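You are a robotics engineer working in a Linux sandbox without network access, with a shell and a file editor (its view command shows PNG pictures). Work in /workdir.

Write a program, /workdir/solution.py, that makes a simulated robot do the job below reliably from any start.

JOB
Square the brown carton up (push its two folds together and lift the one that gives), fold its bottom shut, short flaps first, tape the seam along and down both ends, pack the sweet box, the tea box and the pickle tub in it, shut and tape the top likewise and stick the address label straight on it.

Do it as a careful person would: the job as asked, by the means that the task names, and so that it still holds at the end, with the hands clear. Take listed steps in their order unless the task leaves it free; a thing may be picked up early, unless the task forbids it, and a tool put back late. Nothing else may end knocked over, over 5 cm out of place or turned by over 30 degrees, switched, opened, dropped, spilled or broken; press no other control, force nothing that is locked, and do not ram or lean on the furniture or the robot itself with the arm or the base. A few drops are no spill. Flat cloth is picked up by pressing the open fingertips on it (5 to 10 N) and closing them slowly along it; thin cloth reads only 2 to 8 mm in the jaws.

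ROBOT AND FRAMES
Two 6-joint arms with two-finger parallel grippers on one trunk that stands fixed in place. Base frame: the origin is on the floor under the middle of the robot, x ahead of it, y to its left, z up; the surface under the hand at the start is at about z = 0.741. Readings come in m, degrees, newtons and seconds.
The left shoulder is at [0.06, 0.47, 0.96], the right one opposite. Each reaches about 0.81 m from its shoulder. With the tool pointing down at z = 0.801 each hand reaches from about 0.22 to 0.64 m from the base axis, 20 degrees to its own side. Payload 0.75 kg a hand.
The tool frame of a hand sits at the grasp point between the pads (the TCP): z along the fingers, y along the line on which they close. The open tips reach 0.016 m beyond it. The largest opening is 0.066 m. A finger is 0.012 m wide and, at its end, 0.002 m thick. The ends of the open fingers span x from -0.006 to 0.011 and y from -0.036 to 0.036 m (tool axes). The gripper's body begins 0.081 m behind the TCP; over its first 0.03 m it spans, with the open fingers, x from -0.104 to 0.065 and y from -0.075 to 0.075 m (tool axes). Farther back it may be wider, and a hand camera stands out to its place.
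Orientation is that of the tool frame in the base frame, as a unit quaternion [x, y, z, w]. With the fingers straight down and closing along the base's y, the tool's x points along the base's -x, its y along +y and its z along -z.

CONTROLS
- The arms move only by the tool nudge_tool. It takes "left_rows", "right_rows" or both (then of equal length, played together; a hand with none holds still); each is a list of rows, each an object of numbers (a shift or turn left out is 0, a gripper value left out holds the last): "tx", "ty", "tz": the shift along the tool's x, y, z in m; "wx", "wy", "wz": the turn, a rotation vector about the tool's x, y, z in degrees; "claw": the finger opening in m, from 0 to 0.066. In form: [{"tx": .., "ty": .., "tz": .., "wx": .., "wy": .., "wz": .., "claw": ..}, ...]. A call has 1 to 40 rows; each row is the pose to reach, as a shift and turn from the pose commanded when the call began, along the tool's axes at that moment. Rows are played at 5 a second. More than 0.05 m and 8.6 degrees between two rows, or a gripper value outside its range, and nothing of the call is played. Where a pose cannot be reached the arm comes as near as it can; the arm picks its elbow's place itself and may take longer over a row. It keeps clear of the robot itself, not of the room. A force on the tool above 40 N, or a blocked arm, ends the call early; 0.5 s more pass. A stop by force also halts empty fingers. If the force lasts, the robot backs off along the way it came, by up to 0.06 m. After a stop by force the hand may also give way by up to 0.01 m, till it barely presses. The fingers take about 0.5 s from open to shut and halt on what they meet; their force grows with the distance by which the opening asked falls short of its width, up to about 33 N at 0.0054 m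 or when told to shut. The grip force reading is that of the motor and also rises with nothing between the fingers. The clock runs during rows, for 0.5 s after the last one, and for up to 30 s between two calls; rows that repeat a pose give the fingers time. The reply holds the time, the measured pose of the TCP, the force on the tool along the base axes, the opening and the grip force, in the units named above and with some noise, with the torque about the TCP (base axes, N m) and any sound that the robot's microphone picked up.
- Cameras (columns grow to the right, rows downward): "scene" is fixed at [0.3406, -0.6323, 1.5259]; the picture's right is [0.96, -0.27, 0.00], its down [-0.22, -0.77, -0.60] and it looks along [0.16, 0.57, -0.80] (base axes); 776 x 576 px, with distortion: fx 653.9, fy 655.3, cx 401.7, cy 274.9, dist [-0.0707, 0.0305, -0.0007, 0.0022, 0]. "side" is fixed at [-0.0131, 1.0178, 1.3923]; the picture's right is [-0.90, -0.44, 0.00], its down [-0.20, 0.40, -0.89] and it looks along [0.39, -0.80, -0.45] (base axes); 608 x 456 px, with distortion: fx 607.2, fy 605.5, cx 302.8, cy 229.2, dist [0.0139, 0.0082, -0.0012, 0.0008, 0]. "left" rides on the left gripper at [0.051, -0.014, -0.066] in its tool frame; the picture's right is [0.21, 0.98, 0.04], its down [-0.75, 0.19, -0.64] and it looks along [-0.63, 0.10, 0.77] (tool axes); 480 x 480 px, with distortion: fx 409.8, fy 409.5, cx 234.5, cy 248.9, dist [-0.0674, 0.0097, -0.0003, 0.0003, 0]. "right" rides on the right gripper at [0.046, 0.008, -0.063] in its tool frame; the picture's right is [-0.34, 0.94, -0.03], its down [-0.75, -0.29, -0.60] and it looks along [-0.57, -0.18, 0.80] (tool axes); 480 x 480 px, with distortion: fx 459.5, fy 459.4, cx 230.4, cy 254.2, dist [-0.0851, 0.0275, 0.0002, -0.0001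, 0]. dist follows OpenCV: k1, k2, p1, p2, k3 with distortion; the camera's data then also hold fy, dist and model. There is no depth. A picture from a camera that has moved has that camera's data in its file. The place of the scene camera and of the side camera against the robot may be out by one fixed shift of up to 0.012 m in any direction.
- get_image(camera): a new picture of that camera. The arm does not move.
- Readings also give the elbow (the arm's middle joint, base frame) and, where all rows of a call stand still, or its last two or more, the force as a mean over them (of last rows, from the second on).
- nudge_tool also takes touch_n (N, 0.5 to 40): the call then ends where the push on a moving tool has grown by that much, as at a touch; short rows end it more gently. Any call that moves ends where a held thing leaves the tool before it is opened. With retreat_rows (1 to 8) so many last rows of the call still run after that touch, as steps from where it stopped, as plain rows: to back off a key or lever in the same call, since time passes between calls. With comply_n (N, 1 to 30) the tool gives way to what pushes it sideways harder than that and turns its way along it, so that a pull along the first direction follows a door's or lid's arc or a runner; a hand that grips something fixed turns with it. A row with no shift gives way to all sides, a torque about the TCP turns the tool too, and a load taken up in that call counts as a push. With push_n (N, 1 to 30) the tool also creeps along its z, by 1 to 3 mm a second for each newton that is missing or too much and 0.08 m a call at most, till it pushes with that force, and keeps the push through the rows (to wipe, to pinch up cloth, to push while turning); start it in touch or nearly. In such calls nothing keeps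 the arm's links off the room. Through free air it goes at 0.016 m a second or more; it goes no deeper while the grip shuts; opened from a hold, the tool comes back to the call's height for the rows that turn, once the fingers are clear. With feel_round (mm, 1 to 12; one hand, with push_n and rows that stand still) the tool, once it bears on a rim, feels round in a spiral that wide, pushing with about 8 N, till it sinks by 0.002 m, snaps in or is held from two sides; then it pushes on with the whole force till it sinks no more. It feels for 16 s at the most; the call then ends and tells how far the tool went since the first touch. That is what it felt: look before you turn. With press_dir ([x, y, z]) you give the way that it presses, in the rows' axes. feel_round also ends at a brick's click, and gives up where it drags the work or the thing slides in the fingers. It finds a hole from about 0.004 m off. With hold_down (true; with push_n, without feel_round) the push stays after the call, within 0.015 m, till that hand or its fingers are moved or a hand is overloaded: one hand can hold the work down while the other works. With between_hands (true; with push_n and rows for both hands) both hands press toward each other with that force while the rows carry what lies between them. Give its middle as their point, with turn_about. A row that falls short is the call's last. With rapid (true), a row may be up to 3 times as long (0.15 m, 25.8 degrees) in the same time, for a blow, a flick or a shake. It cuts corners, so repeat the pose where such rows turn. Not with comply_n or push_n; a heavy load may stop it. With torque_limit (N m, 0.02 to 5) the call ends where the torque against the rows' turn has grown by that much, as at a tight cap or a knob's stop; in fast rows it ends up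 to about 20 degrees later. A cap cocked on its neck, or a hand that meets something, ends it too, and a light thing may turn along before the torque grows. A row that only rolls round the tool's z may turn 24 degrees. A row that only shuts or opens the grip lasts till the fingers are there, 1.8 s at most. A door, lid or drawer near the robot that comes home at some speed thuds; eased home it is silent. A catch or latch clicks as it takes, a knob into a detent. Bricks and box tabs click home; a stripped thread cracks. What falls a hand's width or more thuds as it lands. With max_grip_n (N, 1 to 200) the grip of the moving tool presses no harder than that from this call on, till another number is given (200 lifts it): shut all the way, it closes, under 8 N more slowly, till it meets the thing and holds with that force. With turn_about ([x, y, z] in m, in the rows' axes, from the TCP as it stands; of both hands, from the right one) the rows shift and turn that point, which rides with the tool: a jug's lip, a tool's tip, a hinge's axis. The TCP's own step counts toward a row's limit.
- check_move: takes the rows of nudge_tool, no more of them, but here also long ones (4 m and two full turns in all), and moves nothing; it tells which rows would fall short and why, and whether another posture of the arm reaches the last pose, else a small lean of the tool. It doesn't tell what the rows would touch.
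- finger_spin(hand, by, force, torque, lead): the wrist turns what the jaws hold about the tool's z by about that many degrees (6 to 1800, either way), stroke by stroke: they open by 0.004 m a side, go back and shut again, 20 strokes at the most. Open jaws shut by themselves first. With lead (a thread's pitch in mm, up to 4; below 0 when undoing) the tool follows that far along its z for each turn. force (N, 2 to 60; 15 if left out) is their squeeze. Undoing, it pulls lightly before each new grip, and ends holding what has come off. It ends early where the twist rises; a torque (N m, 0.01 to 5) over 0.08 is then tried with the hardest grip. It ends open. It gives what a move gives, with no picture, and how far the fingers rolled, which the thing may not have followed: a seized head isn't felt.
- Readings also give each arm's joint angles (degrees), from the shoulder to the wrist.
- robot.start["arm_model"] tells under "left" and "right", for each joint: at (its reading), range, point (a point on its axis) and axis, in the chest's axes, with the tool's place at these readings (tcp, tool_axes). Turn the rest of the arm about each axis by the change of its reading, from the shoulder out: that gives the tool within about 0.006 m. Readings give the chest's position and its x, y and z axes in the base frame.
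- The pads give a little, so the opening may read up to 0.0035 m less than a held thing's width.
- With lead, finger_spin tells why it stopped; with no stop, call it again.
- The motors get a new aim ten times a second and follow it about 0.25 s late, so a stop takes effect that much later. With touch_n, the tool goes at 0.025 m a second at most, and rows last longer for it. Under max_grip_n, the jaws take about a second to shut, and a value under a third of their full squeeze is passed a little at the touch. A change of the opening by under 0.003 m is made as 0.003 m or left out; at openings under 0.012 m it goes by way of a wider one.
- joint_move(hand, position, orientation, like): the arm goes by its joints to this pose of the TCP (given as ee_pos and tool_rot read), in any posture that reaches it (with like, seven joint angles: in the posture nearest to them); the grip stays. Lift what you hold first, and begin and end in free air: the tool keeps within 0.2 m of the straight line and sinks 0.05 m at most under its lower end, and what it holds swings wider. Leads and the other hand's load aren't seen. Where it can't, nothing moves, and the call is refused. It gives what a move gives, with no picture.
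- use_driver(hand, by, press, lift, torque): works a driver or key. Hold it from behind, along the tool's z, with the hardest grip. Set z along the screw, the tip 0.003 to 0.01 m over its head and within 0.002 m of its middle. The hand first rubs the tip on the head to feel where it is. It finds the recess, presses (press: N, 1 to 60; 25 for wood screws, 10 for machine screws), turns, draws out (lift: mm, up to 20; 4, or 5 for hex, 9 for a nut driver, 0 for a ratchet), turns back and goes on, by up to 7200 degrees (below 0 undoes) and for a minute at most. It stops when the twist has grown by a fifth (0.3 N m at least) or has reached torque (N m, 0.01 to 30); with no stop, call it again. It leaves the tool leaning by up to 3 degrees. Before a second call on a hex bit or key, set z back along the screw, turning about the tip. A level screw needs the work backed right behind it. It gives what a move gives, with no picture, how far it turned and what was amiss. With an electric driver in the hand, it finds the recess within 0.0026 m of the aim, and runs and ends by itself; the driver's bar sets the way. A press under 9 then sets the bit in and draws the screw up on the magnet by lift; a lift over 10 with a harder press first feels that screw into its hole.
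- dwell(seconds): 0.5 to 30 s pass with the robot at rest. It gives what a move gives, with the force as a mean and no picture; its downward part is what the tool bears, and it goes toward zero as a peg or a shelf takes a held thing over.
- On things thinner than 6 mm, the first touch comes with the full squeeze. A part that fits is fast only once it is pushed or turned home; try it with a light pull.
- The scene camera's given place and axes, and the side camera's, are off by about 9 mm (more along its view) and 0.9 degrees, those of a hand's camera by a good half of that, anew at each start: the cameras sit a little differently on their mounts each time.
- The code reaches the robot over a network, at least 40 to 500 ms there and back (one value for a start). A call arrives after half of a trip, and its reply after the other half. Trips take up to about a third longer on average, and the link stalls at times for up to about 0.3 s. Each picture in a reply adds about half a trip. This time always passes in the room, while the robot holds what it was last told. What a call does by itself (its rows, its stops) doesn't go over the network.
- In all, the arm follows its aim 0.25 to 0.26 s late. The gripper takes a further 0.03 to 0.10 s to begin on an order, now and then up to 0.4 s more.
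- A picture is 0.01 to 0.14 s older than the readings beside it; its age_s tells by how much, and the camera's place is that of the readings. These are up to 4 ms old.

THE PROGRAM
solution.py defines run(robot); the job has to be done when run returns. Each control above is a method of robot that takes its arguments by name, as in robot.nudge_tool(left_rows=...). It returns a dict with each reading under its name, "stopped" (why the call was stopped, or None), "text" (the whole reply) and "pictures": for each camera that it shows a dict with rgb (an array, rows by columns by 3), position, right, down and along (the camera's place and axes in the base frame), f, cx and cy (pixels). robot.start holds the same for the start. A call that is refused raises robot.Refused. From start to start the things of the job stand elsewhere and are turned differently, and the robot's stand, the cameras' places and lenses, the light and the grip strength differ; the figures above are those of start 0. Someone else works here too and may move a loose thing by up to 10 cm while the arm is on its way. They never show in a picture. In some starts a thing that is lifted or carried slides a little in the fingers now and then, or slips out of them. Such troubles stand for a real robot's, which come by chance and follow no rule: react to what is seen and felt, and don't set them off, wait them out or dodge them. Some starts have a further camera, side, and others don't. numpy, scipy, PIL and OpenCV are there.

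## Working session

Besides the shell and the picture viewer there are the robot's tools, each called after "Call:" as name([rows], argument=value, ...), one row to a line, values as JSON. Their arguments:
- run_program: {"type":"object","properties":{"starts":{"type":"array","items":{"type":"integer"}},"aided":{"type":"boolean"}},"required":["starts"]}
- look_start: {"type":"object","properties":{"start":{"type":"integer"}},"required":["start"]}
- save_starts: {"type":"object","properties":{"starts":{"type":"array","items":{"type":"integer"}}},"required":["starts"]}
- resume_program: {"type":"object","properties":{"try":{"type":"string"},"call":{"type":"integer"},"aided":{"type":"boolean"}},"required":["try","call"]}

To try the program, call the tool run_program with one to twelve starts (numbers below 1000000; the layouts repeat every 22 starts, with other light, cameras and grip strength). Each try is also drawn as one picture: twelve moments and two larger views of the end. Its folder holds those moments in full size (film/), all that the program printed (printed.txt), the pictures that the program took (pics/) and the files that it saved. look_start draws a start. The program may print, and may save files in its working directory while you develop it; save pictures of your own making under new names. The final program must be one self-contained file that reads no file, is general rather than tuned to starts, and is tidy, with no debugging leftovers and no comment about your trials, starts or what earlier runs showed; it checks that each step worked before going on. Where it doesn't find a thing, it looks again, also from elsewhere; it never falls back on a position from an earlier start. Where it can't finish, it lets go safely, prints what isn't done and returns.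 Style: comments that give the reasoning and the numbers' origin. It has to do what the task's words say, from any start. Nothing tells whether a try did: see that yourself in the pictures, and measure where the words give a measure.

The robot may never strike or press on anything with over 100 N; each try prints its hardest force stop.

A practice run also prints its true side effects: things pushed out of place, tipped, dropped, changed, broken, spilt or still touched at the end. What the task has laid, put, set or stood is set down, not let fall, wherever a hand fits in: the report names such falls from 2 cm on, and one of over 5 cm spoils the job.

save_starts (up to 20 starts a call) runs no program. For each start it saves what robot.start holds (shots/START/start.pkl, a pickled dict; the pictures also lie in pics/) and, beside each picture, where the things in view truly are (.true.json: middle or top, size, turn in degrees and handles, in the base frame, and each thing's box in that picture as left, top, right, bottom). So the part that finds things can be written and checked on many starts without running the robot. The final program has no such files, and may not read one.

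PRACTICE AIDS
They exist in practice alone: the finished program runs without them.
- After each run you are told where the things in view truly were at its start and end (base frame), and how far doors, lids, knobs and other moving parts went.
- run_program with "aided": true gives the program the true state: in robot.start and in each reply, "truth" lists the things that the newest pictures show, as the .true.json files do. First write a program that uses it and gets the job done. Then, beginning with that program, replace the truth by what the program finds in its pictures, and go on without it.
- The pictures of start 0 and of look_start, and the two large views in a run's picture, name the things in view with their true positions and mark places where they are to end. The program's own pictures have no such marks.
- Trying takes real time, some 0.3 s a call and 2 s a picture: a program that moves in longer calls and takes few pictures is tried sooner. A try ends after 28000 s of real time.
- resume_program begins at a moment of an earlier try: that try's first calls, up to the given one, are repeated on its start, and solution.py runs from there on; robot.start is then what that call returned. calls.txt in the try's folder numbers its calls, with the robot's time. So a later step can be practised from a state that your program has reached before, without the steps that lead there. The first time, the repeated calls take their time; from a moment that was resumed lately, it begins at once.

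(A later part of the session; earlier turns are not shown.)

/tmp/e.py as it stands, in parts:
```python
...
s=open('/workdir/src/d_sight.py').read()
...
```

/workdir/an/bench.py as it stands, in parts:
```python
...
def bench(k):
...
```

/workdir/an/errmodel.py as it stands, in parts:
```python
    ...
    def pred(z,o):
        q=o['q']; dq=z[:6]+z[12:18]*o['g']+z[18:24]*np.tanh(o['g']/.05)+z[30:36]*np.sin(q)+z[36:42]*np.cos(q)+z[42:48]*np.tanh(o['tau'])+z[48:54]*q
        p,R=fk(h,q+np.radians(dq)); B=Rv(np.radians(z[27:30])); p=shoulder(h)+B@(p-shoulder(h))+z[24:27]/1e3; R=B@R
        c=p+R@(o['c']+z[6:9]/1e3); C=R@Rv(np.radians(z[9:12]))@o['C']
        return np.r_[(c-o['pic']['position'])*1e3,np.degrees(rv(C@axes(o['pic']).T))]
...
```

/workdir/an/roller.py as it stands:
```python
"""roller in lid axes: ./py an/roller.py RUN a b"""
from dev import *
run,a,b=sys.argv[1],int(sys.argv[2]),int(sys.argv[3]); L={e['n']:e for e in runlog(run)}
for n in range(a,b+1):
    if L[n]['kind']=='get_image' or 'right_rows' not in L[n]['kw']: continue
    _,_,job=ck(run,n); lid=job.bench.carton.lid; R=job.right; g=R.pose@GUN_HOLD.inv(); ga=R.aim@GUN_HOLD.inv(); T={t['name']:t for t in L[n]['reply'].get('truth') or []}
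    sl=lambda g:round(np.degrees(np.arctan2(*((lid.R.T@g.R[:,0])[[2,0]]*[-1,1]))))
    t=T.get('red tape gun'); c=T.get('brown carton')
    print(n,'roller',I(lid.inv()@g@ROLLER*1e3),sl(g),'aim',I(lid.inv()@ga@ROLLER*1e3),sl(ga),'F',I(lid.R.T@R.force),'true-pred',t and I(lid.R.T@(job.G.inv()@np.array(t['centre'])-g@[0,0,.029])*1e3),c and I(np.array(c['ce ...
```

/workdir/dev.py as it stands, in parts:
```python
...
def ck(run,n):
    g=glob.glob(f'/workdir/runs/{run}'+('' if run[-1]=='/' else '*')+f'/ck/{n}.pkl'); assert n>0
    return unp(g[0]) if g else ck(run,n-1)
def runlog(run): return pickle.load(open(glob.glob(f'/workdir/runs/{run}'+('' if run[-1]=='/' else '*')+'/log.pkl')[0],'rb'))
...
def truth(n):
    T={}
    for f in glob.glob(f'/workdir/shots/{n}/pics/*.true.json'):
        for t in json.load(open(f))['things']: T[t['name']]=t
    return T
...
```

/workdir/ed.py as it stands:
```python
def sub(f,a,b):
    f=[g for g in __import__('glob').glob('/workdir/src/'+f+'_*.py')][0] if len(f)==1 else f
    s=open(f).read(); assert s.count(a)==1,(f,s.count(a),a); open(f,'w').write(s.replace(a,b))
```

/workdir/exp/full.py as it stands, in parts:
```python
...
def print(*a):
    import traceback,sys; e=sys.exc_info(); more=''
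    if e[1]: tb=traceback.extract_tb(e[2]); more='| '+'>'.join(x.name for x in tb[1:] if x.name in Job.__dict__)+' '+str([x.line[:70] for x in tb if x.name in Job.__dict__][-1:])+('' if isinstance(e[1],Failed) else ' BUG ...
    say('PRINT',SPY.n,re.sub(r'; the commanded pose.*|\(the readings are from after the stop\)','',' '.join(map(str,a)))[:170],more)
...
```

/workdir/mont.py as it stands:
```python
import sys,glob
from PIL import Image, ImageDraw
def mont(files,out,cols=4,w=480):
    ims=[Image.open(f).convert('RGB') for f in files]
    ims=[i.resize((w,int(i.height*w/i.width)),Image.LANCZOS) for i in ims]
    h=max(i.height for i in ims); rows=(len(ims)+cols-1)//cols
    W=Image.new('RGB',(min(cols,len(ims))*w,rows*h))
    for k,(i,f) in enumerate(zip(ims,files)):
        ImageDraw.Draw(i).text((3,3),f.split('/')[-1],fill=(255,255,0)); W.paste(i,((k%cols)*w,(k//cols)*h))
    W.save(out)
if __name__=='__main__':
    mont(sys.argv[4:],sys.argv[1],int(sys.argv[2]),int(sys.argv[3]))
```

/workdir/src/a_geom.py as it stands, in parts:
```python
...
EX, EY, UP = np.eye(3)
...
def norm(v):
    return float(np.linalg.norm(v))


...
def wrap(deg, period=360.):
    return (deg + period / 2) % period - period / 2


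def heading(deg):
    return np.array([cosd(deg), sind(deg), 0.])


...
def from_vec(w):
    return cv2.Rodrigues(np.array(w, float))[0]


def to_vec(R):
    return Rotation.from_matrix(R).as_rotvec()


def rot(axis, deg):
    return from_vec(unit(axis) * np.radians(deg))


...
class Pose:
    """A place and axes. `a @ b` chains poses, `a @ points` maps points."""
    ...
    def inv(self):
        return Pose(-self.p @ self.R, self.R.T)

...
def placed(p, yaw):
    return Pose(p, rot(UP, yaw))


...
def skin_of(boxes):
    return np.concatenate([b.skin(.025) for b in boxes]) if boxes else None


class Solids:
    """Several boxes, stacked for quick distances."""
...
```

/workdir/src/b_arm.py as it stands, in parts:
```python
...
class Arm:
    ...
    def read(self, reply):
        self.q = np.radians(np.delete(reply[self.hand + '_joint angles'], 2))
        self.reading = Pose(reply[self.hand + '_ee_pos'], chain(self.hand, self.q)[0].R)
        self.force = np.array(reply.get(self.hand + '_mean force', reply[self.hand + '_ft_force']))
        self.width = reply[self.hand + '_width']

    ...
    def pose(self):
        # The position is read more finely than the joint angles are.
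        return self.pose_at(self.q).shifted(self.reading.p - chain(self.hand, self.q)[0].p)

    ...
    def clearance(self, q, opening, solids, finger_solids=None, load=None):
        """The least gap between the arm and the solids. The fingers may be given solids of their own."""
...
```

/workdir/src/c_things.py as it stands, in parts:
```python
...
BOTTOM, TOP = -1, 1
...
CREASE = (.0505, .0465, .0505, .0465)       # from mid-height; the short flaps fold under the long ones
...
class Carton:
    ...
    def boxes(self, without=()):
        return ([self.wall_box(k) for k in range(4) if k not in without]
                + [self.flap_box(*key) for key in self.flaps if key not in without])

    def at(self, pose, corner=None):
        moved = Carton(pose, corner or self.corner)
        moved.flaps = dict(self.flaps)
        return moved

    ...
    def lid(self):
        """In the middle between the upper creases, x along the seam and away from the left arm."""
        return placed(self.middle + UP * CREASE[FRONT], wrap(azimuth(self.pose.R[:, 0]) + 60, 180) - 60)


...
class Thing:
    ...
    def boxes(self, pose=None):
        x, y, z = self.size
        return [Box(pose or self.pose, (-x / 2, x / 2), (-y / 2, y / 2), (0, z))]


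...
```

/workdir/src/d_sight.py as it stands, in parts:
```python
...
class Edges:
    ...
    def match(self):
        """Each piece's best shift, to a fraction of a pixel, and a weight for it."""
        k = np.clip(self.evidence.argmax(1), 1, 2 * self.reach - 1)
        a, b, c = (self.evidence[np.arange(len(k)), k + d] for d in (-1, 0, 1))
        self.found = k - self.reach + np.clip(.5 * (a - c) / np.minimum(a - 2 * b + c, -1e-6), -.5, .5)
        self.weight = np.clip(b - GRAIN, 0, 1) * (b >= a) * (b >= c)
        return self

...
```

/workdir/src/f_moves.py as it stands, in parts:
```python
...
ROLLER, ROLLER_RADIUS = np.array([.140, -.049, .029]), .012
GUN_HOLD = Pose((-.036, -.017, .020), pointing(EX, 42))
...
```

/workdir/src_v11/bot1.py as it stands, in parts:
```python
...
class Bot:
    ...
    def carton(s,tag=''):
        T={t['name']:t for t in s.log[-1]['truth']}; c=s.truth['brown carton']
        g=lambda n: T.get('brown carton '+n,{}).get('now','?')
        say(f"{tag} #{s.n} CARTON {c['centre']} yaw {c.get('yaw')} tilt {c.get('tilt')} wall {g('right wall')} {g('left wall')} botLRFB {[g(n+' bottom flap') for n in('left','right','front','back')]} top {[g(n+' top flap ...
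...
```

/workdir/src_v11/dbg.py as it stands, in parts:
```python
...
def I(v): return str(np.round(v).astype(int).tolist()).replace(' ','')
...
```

```bash
cd /workdir && ./py an/roller.py 072_start15/ 283 296; ./py an/roller.py 072_start24/ 241 251;  ./py an/roller.py 072_start24/ 276 282; ./py an/roller.py 072_start24/ 339 349; ls runs/072_start15/p | awk -F_ '$1>325&&$1<332' | paste -sd' ';  ls runs/072_start24/p | awk -F_ '$1>440&&$1<449' | paste -sd' '
```

```text
285 roller [134,-7,-54] 108 aim [133,-6,-52] 108 F [14,13,-1] true-pred [-5,5,-5] [368,-132,859] 
286 roller [134,-7,-53] 108 aim [133,-6,-52] 108 F [11,10,-3] true-pred [-5,5,-4] [368,-132,859] 
287 roller [109,0,-47] 109 aim [72,12,-42] 111 F [11,4,-5] true-pred [-2,5,-4] [368,-132,859] 
288 roller [108,1,3] 108 aim [71,13,4] 111 F [-3,-10,-9] true-pred [-1,5,-4] [367,-132,859] rip
289 roller [110,0,30] 90 aim [109,2,31] 90 F [7,8,-3] true-pred [-4,5,-8] [367,-132,859] 
290 roller [29,7,25] 86 aim [20,-2,-4] 87 F [5,6,8] true-pred [-3,4,-8] [367,-132,859] snap, rip
291 roller [33,6,24] 85 aim [39,-9,-9] 86 F [2,5,12] true-pred [-4,3,-7] [367,-132,859] 
296 roller [-99,-2,11] 44 aim [-111,-6,-9] 46 F [3,-6,2] true-pred [1,1,-3] [367,-134,859] rip, rip, rip, rip, rip
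243 roller [134,-8,-54] 108 aim [133,-6,-52] 108 F [10,10,-2] true-pred [-1,3,1] [346,-147,872] 
244 roller [133,-8,-54] 108 aim [133,-6,-52] 108 F [2,1,-7] true-pred [0,4,1] [346,-147,872] 
245 roller [105,2,-45] 109 aim [74,10,-42] 111 F [15,9,-2] true-pred [3,3,2] [346,-147,872] 
246 roller [105,2,2] 109 aim [74,12,4] 111 F [1,-7,-8] true-pred [3,3,1] [346,-147,872] rip
247 roller [109,1,31] 90 aim [110,1,30] 90 F [7,10,0] true-pred [-1,3,-1] [346,-147,872] 
248 roller [28,5,19] 86 aim [20,-2,-3] 87 F [3,5,8] true-pred [-1,3,-1] [346,-147,872] 
249 roller [31,4,19] 86 aim [38,-8,-8] 86 F [-3,-2,7] true-pred [-1,2,-1] [346,-147,872] 
250 roller [55,1,30] 86 aim [56,4,29] 86 F [-4,-7,-9] true-pred [-2,3,-1] [346,-147,872] snap, rip
251 roller [55,2,70] 86 aim [56,4,69] 86 F [-4,-9,-10] true-pred [-2,3,0] [346,-147,872] 
278 roller [136,-10,-55] 108 aim [133,-6,-52] 108 F [11,10,-3] true-pred [0,4,1] [346,-147,872] 
279 roller [133,-7,-53] 108 aim [133,-6,-52] 108 F [9,7,-4] true-pred [0,4,2] [346,-148,872] 
280 roller [106,2,-45] 109 aim [75,10,-42] 111 F [14,8,-3] true-pred [3,3,2] [346,-148,872] 
281 roller [106,1,-2] 109 aim [74,12,3] 111 F [4,-3,-10] true-pred [3,4,2] [346,-148,872] 
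282 roller [127,2,14] 109 aim [131,1,8] 109 F [-10,-10,-10] true-pred [2,4,1] [346,-148,872] 
340 roller [134,-8,-55] 108 aim [133,-6,-52] 108 F [10,10,-2] true-pred [-1,4,1] [346,-148,872] 
341 roller [132,-8,-54] 108 aim [133,-6,-52] 108 F [5,5,-6] true-pred [-1,4,2] [346,-148,872] 
342 roller [107,2,-46] 109 aim [75,10,-42] 111 F [16,10,-3] true-pred [2,4,1] [346,-148,872] 
343 roller [107,2,-3] 108 aim [74,12,3] 111 F [5,-4,-10] true-pred [2,4,1] [346,-148,872] rip
344 roller [108,0,32] 90 aim [110,1,30] 90 F [6,8,-2] true-pred [-1,3,0] [346,-148,872] 
345 roller [27,7,20] 86 aim [20,-2,-3] 87 F [5,6,7] true-pred [-1,2,-1] [346,-148,872] 
346 roller [30,5,19] 86 aim [38,-8,-8] 86 F [-3,-1,5] true-pred [-2,2,-1] [346,-148,872] snap, rip
328_left.png 331_right.png
441_right.png 442_scene.png 445_left.png 448_right.png
```

```bash
cd /workdir && python3 mont.py v/a.png 3 420 runs/072_start15/p/331_right.png runs/072_start17/p/309_right.png runs/072_start24/p/448_right.png runs/072_start24/p/382_right.png $(ls runs/072_start24/p/26[0-9]_right.png | head -1) $(ls runs/072_start18/p/*_right.png | awk -F/ '{n=substr($4,1,3)+0; if (n>=290&&n<=335) print}' | head -2 | tail -1); grep -h "^taped" runs/072_start18/log.txt | cut -c1-20
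```

```text
taped 343 True [9,9,
taped 580 True [9,9,
```

View /workdir/v/a.png

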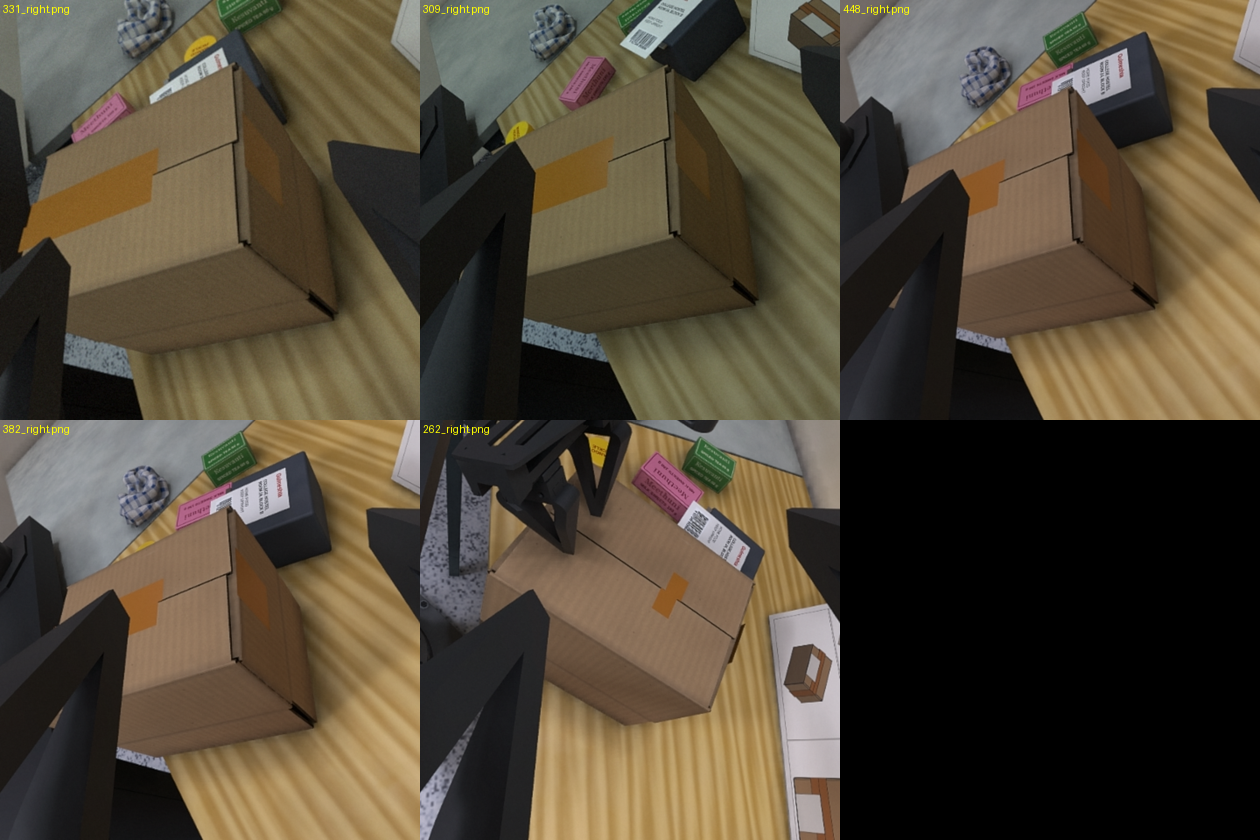

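```bash
cd /workdir && cat an/roller.py
```

```text
"""roller in lid axes: ./py an/roller.py RUN a b"""
from dev import *
run,a,b=sys.argv[1],int(sys.argv[2]),int(sys.argv[3]); L={e['n']:e for e in runlog(run)}
for n in range(a,b+1):
    if L[n]['kind']=='get_image' or 'right_rows' not in L[n]['kw']: continue
    _,_,job=ck(run,n); lid=job.bench.carton.lid; R=job.right; g=R.pose@GUN_HOLD.inv(); ga=R.aim@GUN_HOLD.inv(); T={t['name']:t for t in L[n]['reply'].get('truth') or []}
    sl=lambda g:round(np.degrees(np.arctan2(*((lid.R.T@g.R[:,0])[[2,0]]*[-1,1]))))
    t=T.get('red tape gun'); c=T.get('brown carton')
    print(n,'roller',I(lid.inv()@g@ROLLER*1e3),sl(g),'aim',I(lid.inv()@ga@ROLLER*1e3),sl(ga),'F',I(lid.R.T@R.force),'true-pred',t and I(lid.R.T@(job.G.inv()@np.array(t['centre'])-g@[0,0,.029])*1e3),c and I(np.array(c['centre'])*1e3),L[n]['reply'].get('heard') or '')
```

```bash
cd /workdir && cat > an/roof.py <<'EOF'
"""each strip's first roof pass: ./py an/roof.py RUNGLOB"""
from dev import *
for d in sorted(glob.glob('/workdir/runs/'+sys.argv[1])):
    run=d.split('/')[-1]+'/'; L={e['n']:e for e in runlog(run)}
    marks=[int(l.split('#')[1].split()[0]) for l in open(d+'/log.txt') if re.match(r'== CK s(7|8|15|16) ',l)]+[max(L)]
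    for a,b in zip(marks[::2],marks[1::2]):
        for n in range(a+1,b):
            e=L[n]
            if 'right_rows' not in e['kw'] or not 12<len(e['kw']['right_rows'])<30: continue
            job=ck(run,n)[2]; lid=job.bench.carton.lid; R=job.right; g=R.pose@GUN_HOLD.inv(); at=lid.inv()@g@ROLLER
            if not(R.holding and .01<at[0]<.06 and at[2]<.04 and abs(at[1])<.03): continue
            out=[]
            for m in (n-1,n,n+1):
                T={t['name']:t for t in L[m]['reply'].get('truth') or []}; t=T.get('red tape gun'); end='top' if job.bench.carton.upper==TOP else 'bottom'
                g=ck(run,m)[2].right.pose@GUN_HOLD.inv()
                out.append(f"{I(lid.inv()@g@ROLLER*1e3)}{t and I(lid.R.T@(job.G.inv()@np.array(t['centre'])-g@[0,0,.029])*1e3) if m==n else ''} "+'/'.join(str(T.get(f'brown carton {s} {end} flap',{}).get('now')) for s in('front','back'))+' '+str(L[m]['reply'].get('heard') or '').replace(' ',''))
            print(run[1:3],run[9:-1],n,end[0],' | '.join(out))
            if '-t' in sys.argv: print(t); sys.exit()
EOF
./py an/roof.py '072_start15' -t;  ./py an/roof.py '07[02]_*' | grep -v "70 11 [45]"
```

```text
72 15 290 b [110,0,30] 90.3/90.3  | [29,7,25][-3,4,-8] 90.3/90.3 snap,rip | [33,6,24] 90.3/90.3 
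{'name': 'red tape gun', 'centre': [0.466, -0.086, 1.069], 'size': [0.307, 0.125, 0.058], 'yaw': 7.0, 'tilt': 93, 'foot_top_z': [0.91, 1.227], 'handles': [[0.443, -0.079, 1.16]]}
70 11 356 b [107,1,29] 90.3/90.3  | [27,4,16][-3,0,-1] 90.3/90.3 rip,rip | [33,1,15] 90.3/90.3 
70 29 311 b [107,1,29] 90.3/90.3  | [29,8,23][-1,-1,-3] 90.3/90.3 rip,rip | [32,7,23] 90.3/90.3 
70 29 527 t [108,1,30] 87.7/86.9  | [29,6,21][-1,-1,0] 87.7/87.2 rip,rip,rip | [31,5,20] 87.7/87.3 
70 31 326 b [107,1,30] 90.3/90.3  | [27,7,23][-2,1,-9] 90.3/90.3 rip,rip | [31,4,23] 90.3/90.3 
70 31 547 t [108,1,32] 90.3/90.2  | [26,5,23][-1,0,-10] 90.4/90.3 rip,rip | [30,5,23] 90.4/90.3 
70 34 260 b [107,2,31] 90.3/90.3  | [25,2,16][-2,1,-2] 90.3/90.3 rip,rip | [31,1,15] 90.3/90.3 
70 34 480 t [107,3,30] 90.3/90.3  | [26,5,18][-1,0,-2] 90.3/90.3 rip,rip | [32,2,17] 90.3/90.3 
70 35 272 b [107,0,30] 90.3/90.3  | [27,6,24][-2,-1,-5] 90.3/90.3 rip,rip,rip | [30,5,23] 90.3/90.3 
70 5 239 b [107,0,30] 90.3/90.3  | [25,5,18][0,-1,-2] 90.3/90.3 rip,rip,rip | [30,4,18] 90.3/90.3 
72 14 314 b [107,1,31] 90.3/90.3 rip | [24,3,18][-1,-3,0] 90.3/90.3 rip,rip | [31,1,17] 90.3/90.3 
72 14 591 t [110,3,31] 90.3/90.3  | [27,7,19][0,-2,0] 90.3/90.3 rip,rip | [30,5,19] 90.4/90.3 
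72 15 290 b [110,0,30] 90.3/90.3  | [29,7,25][-3,4,-8] 90.3/90.3 snap,rip | [33,6,24] 90.3/90.3 
72 15 372 b [109,1,30] 90.2/90.3  | [30,8,27][-3,3,-10] 90.2/90.3  | [33,8,27] 90.2/90.3 
72 15 707 t [109,1,30] 90.3/89.9 rip | [30,7,25][-2,2,-9] 90.4/90.3 rip,rip | [32,6,25] 90.4/90.3 
72 17 271 b [109,0,30] 90.3/90.3  | [26,6,20][-1,3,-3] 90.3/90.3 snap,rip | [29,5,20] 90.3/90.3 
72 17 332 b [108,0,30] 90.2/90.3 rip | [24,6,18][-2,3,-2] 90.2/90.3 rip,rip | [29,4,18] 90.3/90.3 
72 17 599 t [108,0,30] 90.3/90.3  | [28,6,20][-1,2,-2] 90.3/90.3 rip,rip | [31,5,19] 90.4/90.3 
72 18 306 b [109,0,30] 90.3/90.3  | [27,3,18][-3,3,-1] 90.3/90.3 rip,rip | [33,2,17] 90.3/90.3 
72 18 542 t [108,1,29] 90.3/90.2  | [27,4,18][-2,2,-2] 90.3/90.2 rip,rip | [34,2,17] 90.4/90.2 
72 19 312 b [107,1,31] 90.3/90.3  | [24,3,18][-2,-3,-1] 90.3/90.3 rip,rip | [34,1,17] 90.3/90.3 
72 19 550 t [108,2,29] 90.3/90.3  | [28,6,19][-1,-2,-1] 90.3/90.3 rip,rip | [32,3,18] 90.3/90.3 
72 20 320 b [110,-1,30] 90.3/90.3 rip | [30,7,27][-1,4,-9] 90.3/90.3 rip,rip | [33,7,27] 90.3/90.3 
72 21 283 b [108,0,29] 90.3/90.3  | [27,4,17][-2,3,-2] 90.3/90.3 rip,rip | [31,3,16] 90.3/90.3 
72 21 519 t [108,2,30] 90.3/90.3  | [28,4,17][-1,3,-2] 90.4/90.3 rip,rip | [32,3,17] 90.4/90.3 
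72 24 248 b [109,1,31] 90.3/90.3  | [28,5,19][-1,3,-1] 90.3/90.3  | [31,4,19] 90.3/90.3 
72 24 345 b [108,0,32] 90.3/90.3  | [27,7,20][-1,2,-1] 90.3/90.3  | [30,5,19] 90.3/90.3 snap,rip
72 24 414 b [109,1,29] 90.2/90.3  | [26,4,17][-2,3,-1] 90.2/90.3  | [30,4,17] 90.2/90.3 
72 24 471 b [109,0,30] 90.2/90.3  | [24,5,18][-1,3,-1] 90.2/90.3 snap | [30,4,17] 90.2/90.3 
72 24 695 t [110,1,30] 90.3/90.3  | [28,5,18][-1,1,-1] 90.3/90.3 rip,rip | [31,3,18] 90.3/90.3 
```

```bash
cd /workdir && cat > an/truegun.py <<'EOF'
from dev import *
H=None
def true_gun(t,pred):
    """true gun pose (true frame) from centre, handle, tilt; pred = prior"""
    h=np.array([-.0925,-.017,0.])
    def f(w):
        R=from_vec(w)@pred.R
        return np.r_[(R@h-(np.array(t['handles'][0])-t['centre']))*1e3/.5,(np.degrees(np.arccos(R[2,2]))-t.get('tilt',0))/.4,w/np.radians(8)]
    r=least_squares(f,np.zeros(3)); R=from_vec(r.x)@pred.R
    return Pose(np.array(t['centre'])-R@[0,0,.029],R)
def true_lid(T,near):
    c=T['brown carton']; yaw=wrap(c['yaw']+60,180)-60
    return min((placed(np.array(c['centre'])+s*.077*heading(yaw+90)+UP*CREASE[0],yaw) for s in(1,-1)),key=lambda l:norm(l.p-near))
def state(run,n,L):
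    job=ck(run,n)[2]; T={t['name']:t for t in L[n]['reply'].get('truth') or []}
    if 'red tape gun' not in T or 'brown carton' not in T: return '?'
    lid=true_lid(T,job.G@job.bench.carton.lid.p); g=lid.inv()@true_gun(T['red tape gun'],job.G@job.right.pose@GUN_HOLD.inv())
    return f"{I(g@ROLLER*1e3)} s{np.degrees(np.arctan2(-g.R[2,0],g.R[0,0])):.0f} t{np.degrees(np.arcsin(g.R[2,2])):.0f} y{np.degrees(np.arcsin(g.R[0,2])):.0f}"
EOF
./py - <<'EOF'
from dev import *
for k in range(4):
    t=truth(k).get('red tape gun')
    if t: print(rot(UP,-t['yaw'])@(np.array(t['handles'][0])-t['centre'])*1e3)
from ed import sub
sub('an/roof.py','from dev import *','from an.truegun import *')
s=open('an/roof.py').read(); i=s.index('                out.append('); j=s.index('            print(run[1:3]')
open('an/roof.py','w').write(s[:i]+"                out.append(state(run,m,L)+' '+str(L[m]['reply'].get('heard') or '').replace(' ',''))\n"+s[j:])
EOF
./py an/roof.py '07[02]_*' | grep -v "70 11 [45]"
```

```text
70 11 356 b [102,7,30] s91 t-3 y-2  | [23,3,15] s86 t-1 y3 rip,rip | [27,2,15] s86 t-1 y-0 
70 29 311 b [113,8,21] s88 t-3 y-0  | [32,9,16] s84 t-2 y3 rip,rip | [33,10,16] s85 t-2 y0 
70 29 527 t [125,9,27] s84 t-3 y1  | [29,9,19] s85 t-2 y1 rip,rip,rip | [30,8,19] s85 t-2 y0 
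70 31 326 b [106,14,23] s90 t-3 y-1  | [23,17,16] s86 t-3 y-1 rip,rip | [26,11,16] s87 t-2 y1 
70 31 547 t [105,8,24] s91 t-2 y3  | [24,3,15] s86 t-0 y4 rip,rip | [24,3,15] s87 t-0 y2 
70 34 260 b [107,7,30] s90 t-2 y3  | [24,9,16] s86 t-1 y0 rip,rip | [29,9,15] s86 t-1 y-3 
70 34 480 t [107,9,27] s90 t-2 y-0  | [25,3,15] s86 t-0 y1 rip,rip | [29,2,15] s86 t0 y0 
70 35 272 b [110,4,21] s90 t-2 y1  | [27,8,15] s86 t-2 y2 rip,rip,rip | [30,8,15] s86 t-2 y2 
70 5 239 b [110,5,27] s90 t-2 y3  | [27,12,15] s86 t-2 y-1 rip,rip,rip | [28,8,16] s87 t-1 y0 
72 14 314 b [106,4,29] s90 t-2 y2 rip | [23,7,15] s86 t-1 y-0 rip,rip | [30,0,14] s86 t-0 y2 
72 14 591 t [110,8,26] s90 t-2 y4  | [25,9,15] s86 t-1 y1 rip,rip | [25,8,15] s86 t-1 y0 
72 15 290 b [111,15,20] s90 t-4 y0  | [31,17,16] s85 t-3 y-0 snap,rip | [30,17,17] s86 t-3 y-2 
72 15 372 b [111,9,19] s89 t-3 y2  | [33,14,16] s84 t-3 y1  | [32,14,16] s85 t-3 y2 
72 15 707 t [107,9,21] s90 t-3 y-1 rip | [28,9,16] s85 t-1 y-0 rip,rip | [29,8,16] s85 t-1 y-0 
72 17 271 b [111,12,26] s89 t-3 y1  | [26,17,15] s85 t-2 y-2 snap,rip | [25,17,16] s87 t-2 y-2 
72 17 332 b [112,6,28] s89 t-3 y1 rip | [25,8,15] s86 t-1 y1 rip,rip | [28,9,16] s86 t-1 y-2 
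72 17 599 t [108,13,25] s90 t-3 y-1  | [26,12,15] s85 t-1 y-1 rip,rip | [26,11,16] s86 t-1 y0 
72 18 306 b [111,9,28] s90 t-3 y-2  | [30,12,16] s85 t-2 y-2 rip,rip | [32,7,15] s86 t-1 y3 
72 18 542 t [108,9,27] s89 t-3 y2  | [23,6,15] s85 t-1 y3 rip,rip | [30,7,15] s85 t-1 y-1 
72 19 312 b [106,8,29] s91 t-3 y-1  | [23,2,15] s86 t0 y-0 rip,rip | [31,-1,15] s86 t-0 y2 
72 19 550 t [109,12,24] s90 t-3 y0  | [26,4,15] s85 t-0 y4 rip,rip | [27,3,15] s86 t-0 y2 
72 20 320 b [112,8,18] s90 t-3 y3 rip | [31,16,16] s85 t-3 y1 rip,rip | [30,15,17] s86 t-3 y-2 
72 21 283 b [110,8,27] s90 t-3 y2  | [28,12,15] s85 t-2 y1 rip,rip | [30,7,15] s86 t-1 y3 
72 21 519 t [106,13,27] s90 t-3 y0  | [25,8,15] s85 t-1 y3 rip,rip | [26,6,15] s86 t-1 y4 
72 24 248 b [115,14,27] s89 t-4 y-2  | [30,17,16] s86 t-3 y-0  | [32,17,16] s86 t-3 y-3 
72 24 345 b [111,13,28] s89 t-4 y-1  | [28,15,16] s86 t-2 y-2  | [28,16,16] s87 t-3 y-2 snap,rip
72 24 414 b [114,14,28] s89 t-4 y0  | [28,18,16] s85 t-3 y-2  | [30,16,16] s86 t-3 y-1 
72 24 471 b [114,12,29] s89 t-4 y0  | [26,17,16] s86 t-3 y-0 snap | [29,15,16] s86 t-3 y1 
72 24 695 t [110,11,27] s89 t-3 y3  | [26,12,16] s85 t-2 y0 rip,rip | [26,11,16] s86 t-2 y-1 
```

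```bash
cd /workdir && cat > an/stations.py <<'EOF'
"""true roller y at the stations of all strips"""
from an.truegun import *
S={}
for d in sorted(glob.glob('/workdir/runs/'+sys.argv[1])):
    run=d.split('/')[-1]+'/'; L={e['n']:e for e in runlog(run)}
    marks=[int(l.split('#')[1].split()[0]) for l in open(d+'/log.txt') if re.match(r'== CK s(7|8|15|16) ',l)]+[max(L)]
    for a,b in zip(marks[::2],marks[1::2]):
        for n in range(a+1,b):
            if 'right_rows' not in L[n]['kw']: continue
            job=ck(run,n)[2]; R=job.right; T={t['name']:t for t in L[n]['reply'].get('truth') or []}
            if not R.holding or 'red tape gun' not in T or 'brown carton' not in T: continue
            lid=true_lid(T,job.G@job.bench.carton.lid.p); pred=job.G@R.pose@GUN_HOLD.inv(); tg=true_gun(T['red tape gun'],pred); g=lid.inv()@tg; x,y,z=g@ROLLER*1e3
            if abs(y)>50 or z>45: continue
            k=('0 free' if x>127 and z<-30 else '1 far low' if x>100 and z<-30 else '2 far top' if x>100 and z<12 else '3 over' if x>90 else '4 third' if x>0 else '5 end' if x>-112 and z>5 else '6 beyond' if z>-6 else '7 near top' if z>-28 and x>-130 else '8 near low' if x>-130 else '9 off')
            S.setdefault(k,[]).append([x,y,z,np.degrees(np.arcsin(g.R[2,2])),(job.bench.carton.lid.inv()@R.pose@GUN_HOLD.inv()@ROLLER)[1]*1e3,(lid.inv()@job.G@job.bench.carton.lid@[x/1e3,0,0])[1]*1e3,np.degrees(to_vec(pred.R.T@tg.R))[1]])
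print('mean/sd: x y z tilt y_read lid_err_y hang')
for k in sorted(S): a=np.array(S[k]); print(k,len(a),a.mean(0).round(1),a.std(0).round(1),'y',a[:,1].min().round(),a[:,1].max().round())
EOF
./py an/stations.py '07[02]_*'
```

```text
mean/sd: x y z tilt y_read lid_err_y hang
0 free 74 [132.5   1.1 -55.3  -1.7  -7.2   1.4   2. ] [2.7 5.4 3.5 1.  1.8 1.6 1.1] y -14.0 12.0
1 far low 34 [122.8   9.9 -56.9  -2.1   1.    1.4   1.9] [2.6 5.4 3.3 0.9 1.7 1.6 1. ] y -1.0 20.0
2 far top 40 [126.5   9.1 -10.3  -2.9   0.5   1.4   1.9] [14.1 10.   6.5  0.9 10.1  1.6  1. ] y -47.0 20.0
3 over 32 [109.6   9.   26.1  -2.8   0.8   1.6   2. ] [4.  3.4 3.3 0.7 0.9 1.6 0.6] y 3.0 15.0
4 third 65 [28.   9.2 15.8 -1.5  4.5  1.7  0.9] [4.5 5.2 1.5 1.  1.9 1.3 0.8] y -1.0 18.0
5 end 48 [-94.1   1.   15.7   0.3  -1.3   2.5  -0.3] [7.  5.4 0.8 0.6 1.7 2.9 0.9] y -11.0 17.0
6 beyond 44 [-130.3    2.1   -0.1    0.1   -1.3    2.7    0.3] [5.7 6.  3.8 0.8 2.9 3.3 0.9] y -12.0 19.0
7 near top 17 [-120.2    2.   -21.6    0.1   -0.2    3.6   -0.4] [2.2 5.  5.1 0.6 2.3 3.3 1. ] y -5.0 14.0
8 near low 84 [-121.5    2.9  -52.6    0.     0.2    2.4    0. ] [3.1 3.6 9.8 0.7 1.9 3.  1.1] y -4.0 13.0
9 off 33 [-180.8    1.7  -34.    -0.1   -1.3    2.5    0.2] [12.8  4.2  5.6  0.9  1.6  3.8  1. ] y -6.0 12.0
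```

```bash
cd /workdir && ./py an/calls.py 072_start15/ 630 636 gun | cut -c1-260; ./py an/near.py 072_start15/ 633,634 right | cut -c1-300; echo; ./py an/calls.py 072_start20/ 362 372 both | cut -c1-300;  ./py an/near.py 072_start20/ 367 left right | cut -c1-300; grep "^bottom\|track #3[3-9]\|track #4" runs/072_start20/log.txt | cut -c1-200 | head -9
```

```text
630 n r2 [604,-114,928] F[16,6,-4] w22 C[376,-106,785] y156 t90 w? [?,90,90,90] gun[606,-122,894] y142 t94  
631 n r14 [583,-96,933] F[21,4,-5] w24 C[376,-106,785] y156 t90 w? [?,90,90,90] gun[590,-105,898] y137 t94  
632 n r7 [583,-96,974] F[10,-1,-8] w24 C[376,-106,785] y156 t90 w? [?,90,90,90] gun[590,-106,940] y137 t94  
633 j r0 [583,-97,974] F[8,3,-6] w24 C[376,-106,785] y156 t90 w? [?,90,90,90] gun[590,-106,939] y138 t94  
634 j r0 [623,-183,1006] F[-12,1,-7] w22 C[376,-107,785] y156 t90 w? [?,90,90,90] gun[633,-193,972] y110 t94  stopped (right hand): the force on the tool passed its limit at 51 N (
635 n r2 [622,-182,1006] F[-2,-1,-4] w22 C[376,-107,785] y156 t90 w? [?,90,90,90] gun[632,-192,973] y113 t94  
636 n r4 [618,-200,1020] F[11,3,-4] w22 C[376,-107,785] y156 t90 w? [?,90,90,90] gun[627,-211,986] y121 t94  
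633 right corner 88 tip [189,18,138] aim [189,19,137] z [-25,67,-70] F [6,6,-6] | 
634 right corner 88 tip [259,-44,170] aim [259,-44,170] z [-9,67,-74] F [-12,-4,-7] | 

362 j l0 [454,-38,855] F[-6,4,2] w0 r0 [349,-214,851] F[-2,-2,4] w66 C[365,-194,857] y-34 t90 w89 [90,90,90,90]  
363 n l2 [455,-55,847] F[-7,5,2] w0 r2 [359,-199,847] F[-1,-2,3] w66 C[365,-194,857] y-34 t90 w89 [90,90,90,90]  
364 n l2 [457,-56,846] F[-7,5,3] w0 r2 [360,-198,846] F[-1,-2,4] w66 C[365,-194,857] y-34 t90 w89 [90,90,90,90]  
365 n l15 [455,-61,845] F[-1,14,2] w0 r15 [364,-194,846] F[-10,-10,1] w66 C[366,-194,857] y-35 t90 w89 [90,90,90,90]  
366 n l40 [430,17,926] F[10,10,-4] w0 r40 [332,-133,933] F[-22,-20,6] w62 C[383,-138,953] y-24 t104 w92 [90,90,90,90]  
367 n l22 [413,16,911] F[-4,4,-1] w0 r22 [355,-139,939] F[0,-1,-1] w66 C[419,-145,970] y-19 t108 w92 [90,90,90,90]  stopped in row 10 (right hand): the force on the tool passed its limit
368 n l0 [413,16,911] F[-4,4,0] w0 r2 [356,-140,940] F[1,-2,-2] w66 C[419,-145,971] y-20 t109 w92 [90,90,90,90]  
369 n l0 [413,16,911] F[-3,4,0] w0 r4 [356,-140,940] F[1,-1,-2] w66 C[419,-145,971] y-20 t109 w92 [90,90,90,90]  
370 n l0 [413,16,912] F[-3,4,1] w0 r4 [346,-170,937] F[4,2,-4] w66 C[378,-197,857] y-20 t90 w92 [90,90,90,90]  
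371 n l0 [413,16,912] F[-4,3,0] w0 r6 [345,-185,986] F[2,2,-4] w66 C[378,-197,857] y-20 t90 w92 [90,90,90,90]  
372 n l2 [413,17,911] F[-2,2,-1] w0 r0 [345,-185,986] F[4,3,-5] w66 C[378,-197,857] y-20 t90 w92 [90,90,90,90]  
367 left corner 92 tip [-47,75,-86] aim [-47,75,-86] z [52,-79,-33] F [-5,2,-1] | 2 wallB 9 [-1,-2,16] [-48,72,-81] ; 4 wallB 8 [-2,0,14] [-47,75,-80]
367 right corner 92 tip [-51,-91,-58] aim [-51,-91,-58] z [-7,100,5] F [0,-1,-1] | 1 wallF 9 [10,-33,16] [-18,-89,-62] ; 3 wallF 8 [5,33,16] [-84,-93,-60]
bottom [405,-120,-32] bend [385,-60,-65] flat [425,-280,-80] top [405,-120,-32] fill [365,-20,-2]
track #351 v3 0s share 0.49 moved [0,-2,2] -0 corner 90 flaps [] | ERR [1,1,-1] -0.1 true corner 89 tilt 0 flaps []
track #385 v3 1s share 0.40 moved [-6,5,-2] 15 corner 90 flaps [] | ERR [4,-2,-2] 0.8 true corner 92 tilt 0 flaps []
track #408 v3 0s share 0.12 | ERR [-1,-2,-32] -0.7 true corner 92 tilt 19 flaps []
track #416 v3 2s share 0.24 | ERR [-1,-2,-32] -0.7 true corner 92 tilt 19 flaps []
track #423 v3 3s share 0.15 | ERR [-1,-2,-32] -0.7 true corner 92 tilt 19 flaps []
track #432 v3 3s share 0.15 | ERR [-1,-2,-32] -0.7 true corner 92 tilt 19 flaps [1,1,-1,1]
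track #440 v3 8s share 0.18 | ERR [-1,-2,-32] -0.7 true corner 92 tilt 19 flaps [1,1,-1,1]
track #447 v3 8s share 0.21 | ERR [-1,-2,-32] -0.7 true corner 92 tilt 19 flaps [1,1,-1,1]
```

```bash
cd /workdir && ./py an/calls.py 072_start20/ 393 401 both | cut -c1-200; ls runs/072_start20/film | paste -sd' '; ./py - <<'EOF'
from dev import *
L={e['n']:e for e in runlog('072_start15/')}
job=ck('072_start15/',634)[2]; R=job.right
print(L[633]['reply']['right_joint angles'],L[634]['reply']['right_joint angles'],np.round(L[634]['kw']['like']),L[634]['reply']['stopped'][:300])
print({n:round(R.clearance(R.q,R.width,Solids(b),load=skin_of(R.load)),3) for n,b in {**job.body.things,'left':job.left.boxes()}.items()})
EOF
python3 mont.py v/a.png 3 420 $(ls runs/072_start20/p/40[4-8]*)
```

```text
393 n l12 [430,-46,844] F[-2,14,4] w0 r12 [378,-200,843] F[-5,-11,1] w66 C[379,-199,857] y-20 t90 w92 [90,90,90,90]  
394 n l40 [401,10,927] F[6,5,-3] w0 r40 [373,-150,927] F[2,-7,-5] w66 C[368,-149,912] y168 t91 w92 [90,90,90,90]  
395 n l20 [373,63,805] F[-3,14,5] w0 r20 [363,-98,811] F[-5,-14,9] w66 C[367,-98,811] y177 t85 w92 [90,90,90,90]  
396 n l4 [374,64,792] F[-2,12,5] w0 r4 [366,-98,798] F[-4,-14,10] w66 C[366,-98,812] y176 t86 w92 [90,90,90,90]  
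397 n l9 [361,82,797] F[1,-4,-5] w0 r9 [361,-124,794] F[3,2,-5] w66 C[363,-98,814] y178 t90 w92 [90,90,90,90]  
398 n l4 [362,83,798] F[2,-2,-4] w66 r0 [361,-124,794] F[3,2,-5] w66 C[363,-98,814] y178 t90 w92 [90,90,90,90]  
399 j l0 [387,174,832] F[4,-4,-2] w66 r0 [361,-124,794] F[3,2,-6] w66 C[363,-98,814] y178 t90 w92 [90,90,90,90]  
400 j l0 [290,110,1018] F[1,0,-3] w66 r0 [361,-124,794] F[3,2,-4] w66 C[363,-98,814] y178 t90 w92 [90,90,90,90]  
401 d l0 [290,110,1019] F[1,0,-3] w66 r0 [361,-124,794] F[3,2,-5] w66 C[363,-98,814] y178 t90 w92 [90,90,90,90]  
00_0s.png 01_38s.png 02_78s.png 03_197s.png 04_296s.png 05_399s.png 06_526s.png 07_623s.png 08_746s.png 09_839s.png 10_894s.png 11_954s.png
[23.8, 47.2, 0.0, 40.9, 41.3, 71.4, -39.5] [16.6, 41.4, 0.0, 44.0, 36.0, 71.0, -52.8] [  4.  21.   0.  48.  30.  70. -66.] stopped (right hand): the force on the tool passed its limit at 51 N (the readings are from after the stop); the commanded pose is now the measured one
{'table': 0.095, 'leaflet': 0.047, 'carton': 0.094, 'counter': 0.525, 'address label': 0.194, 'left': 0.253}
```

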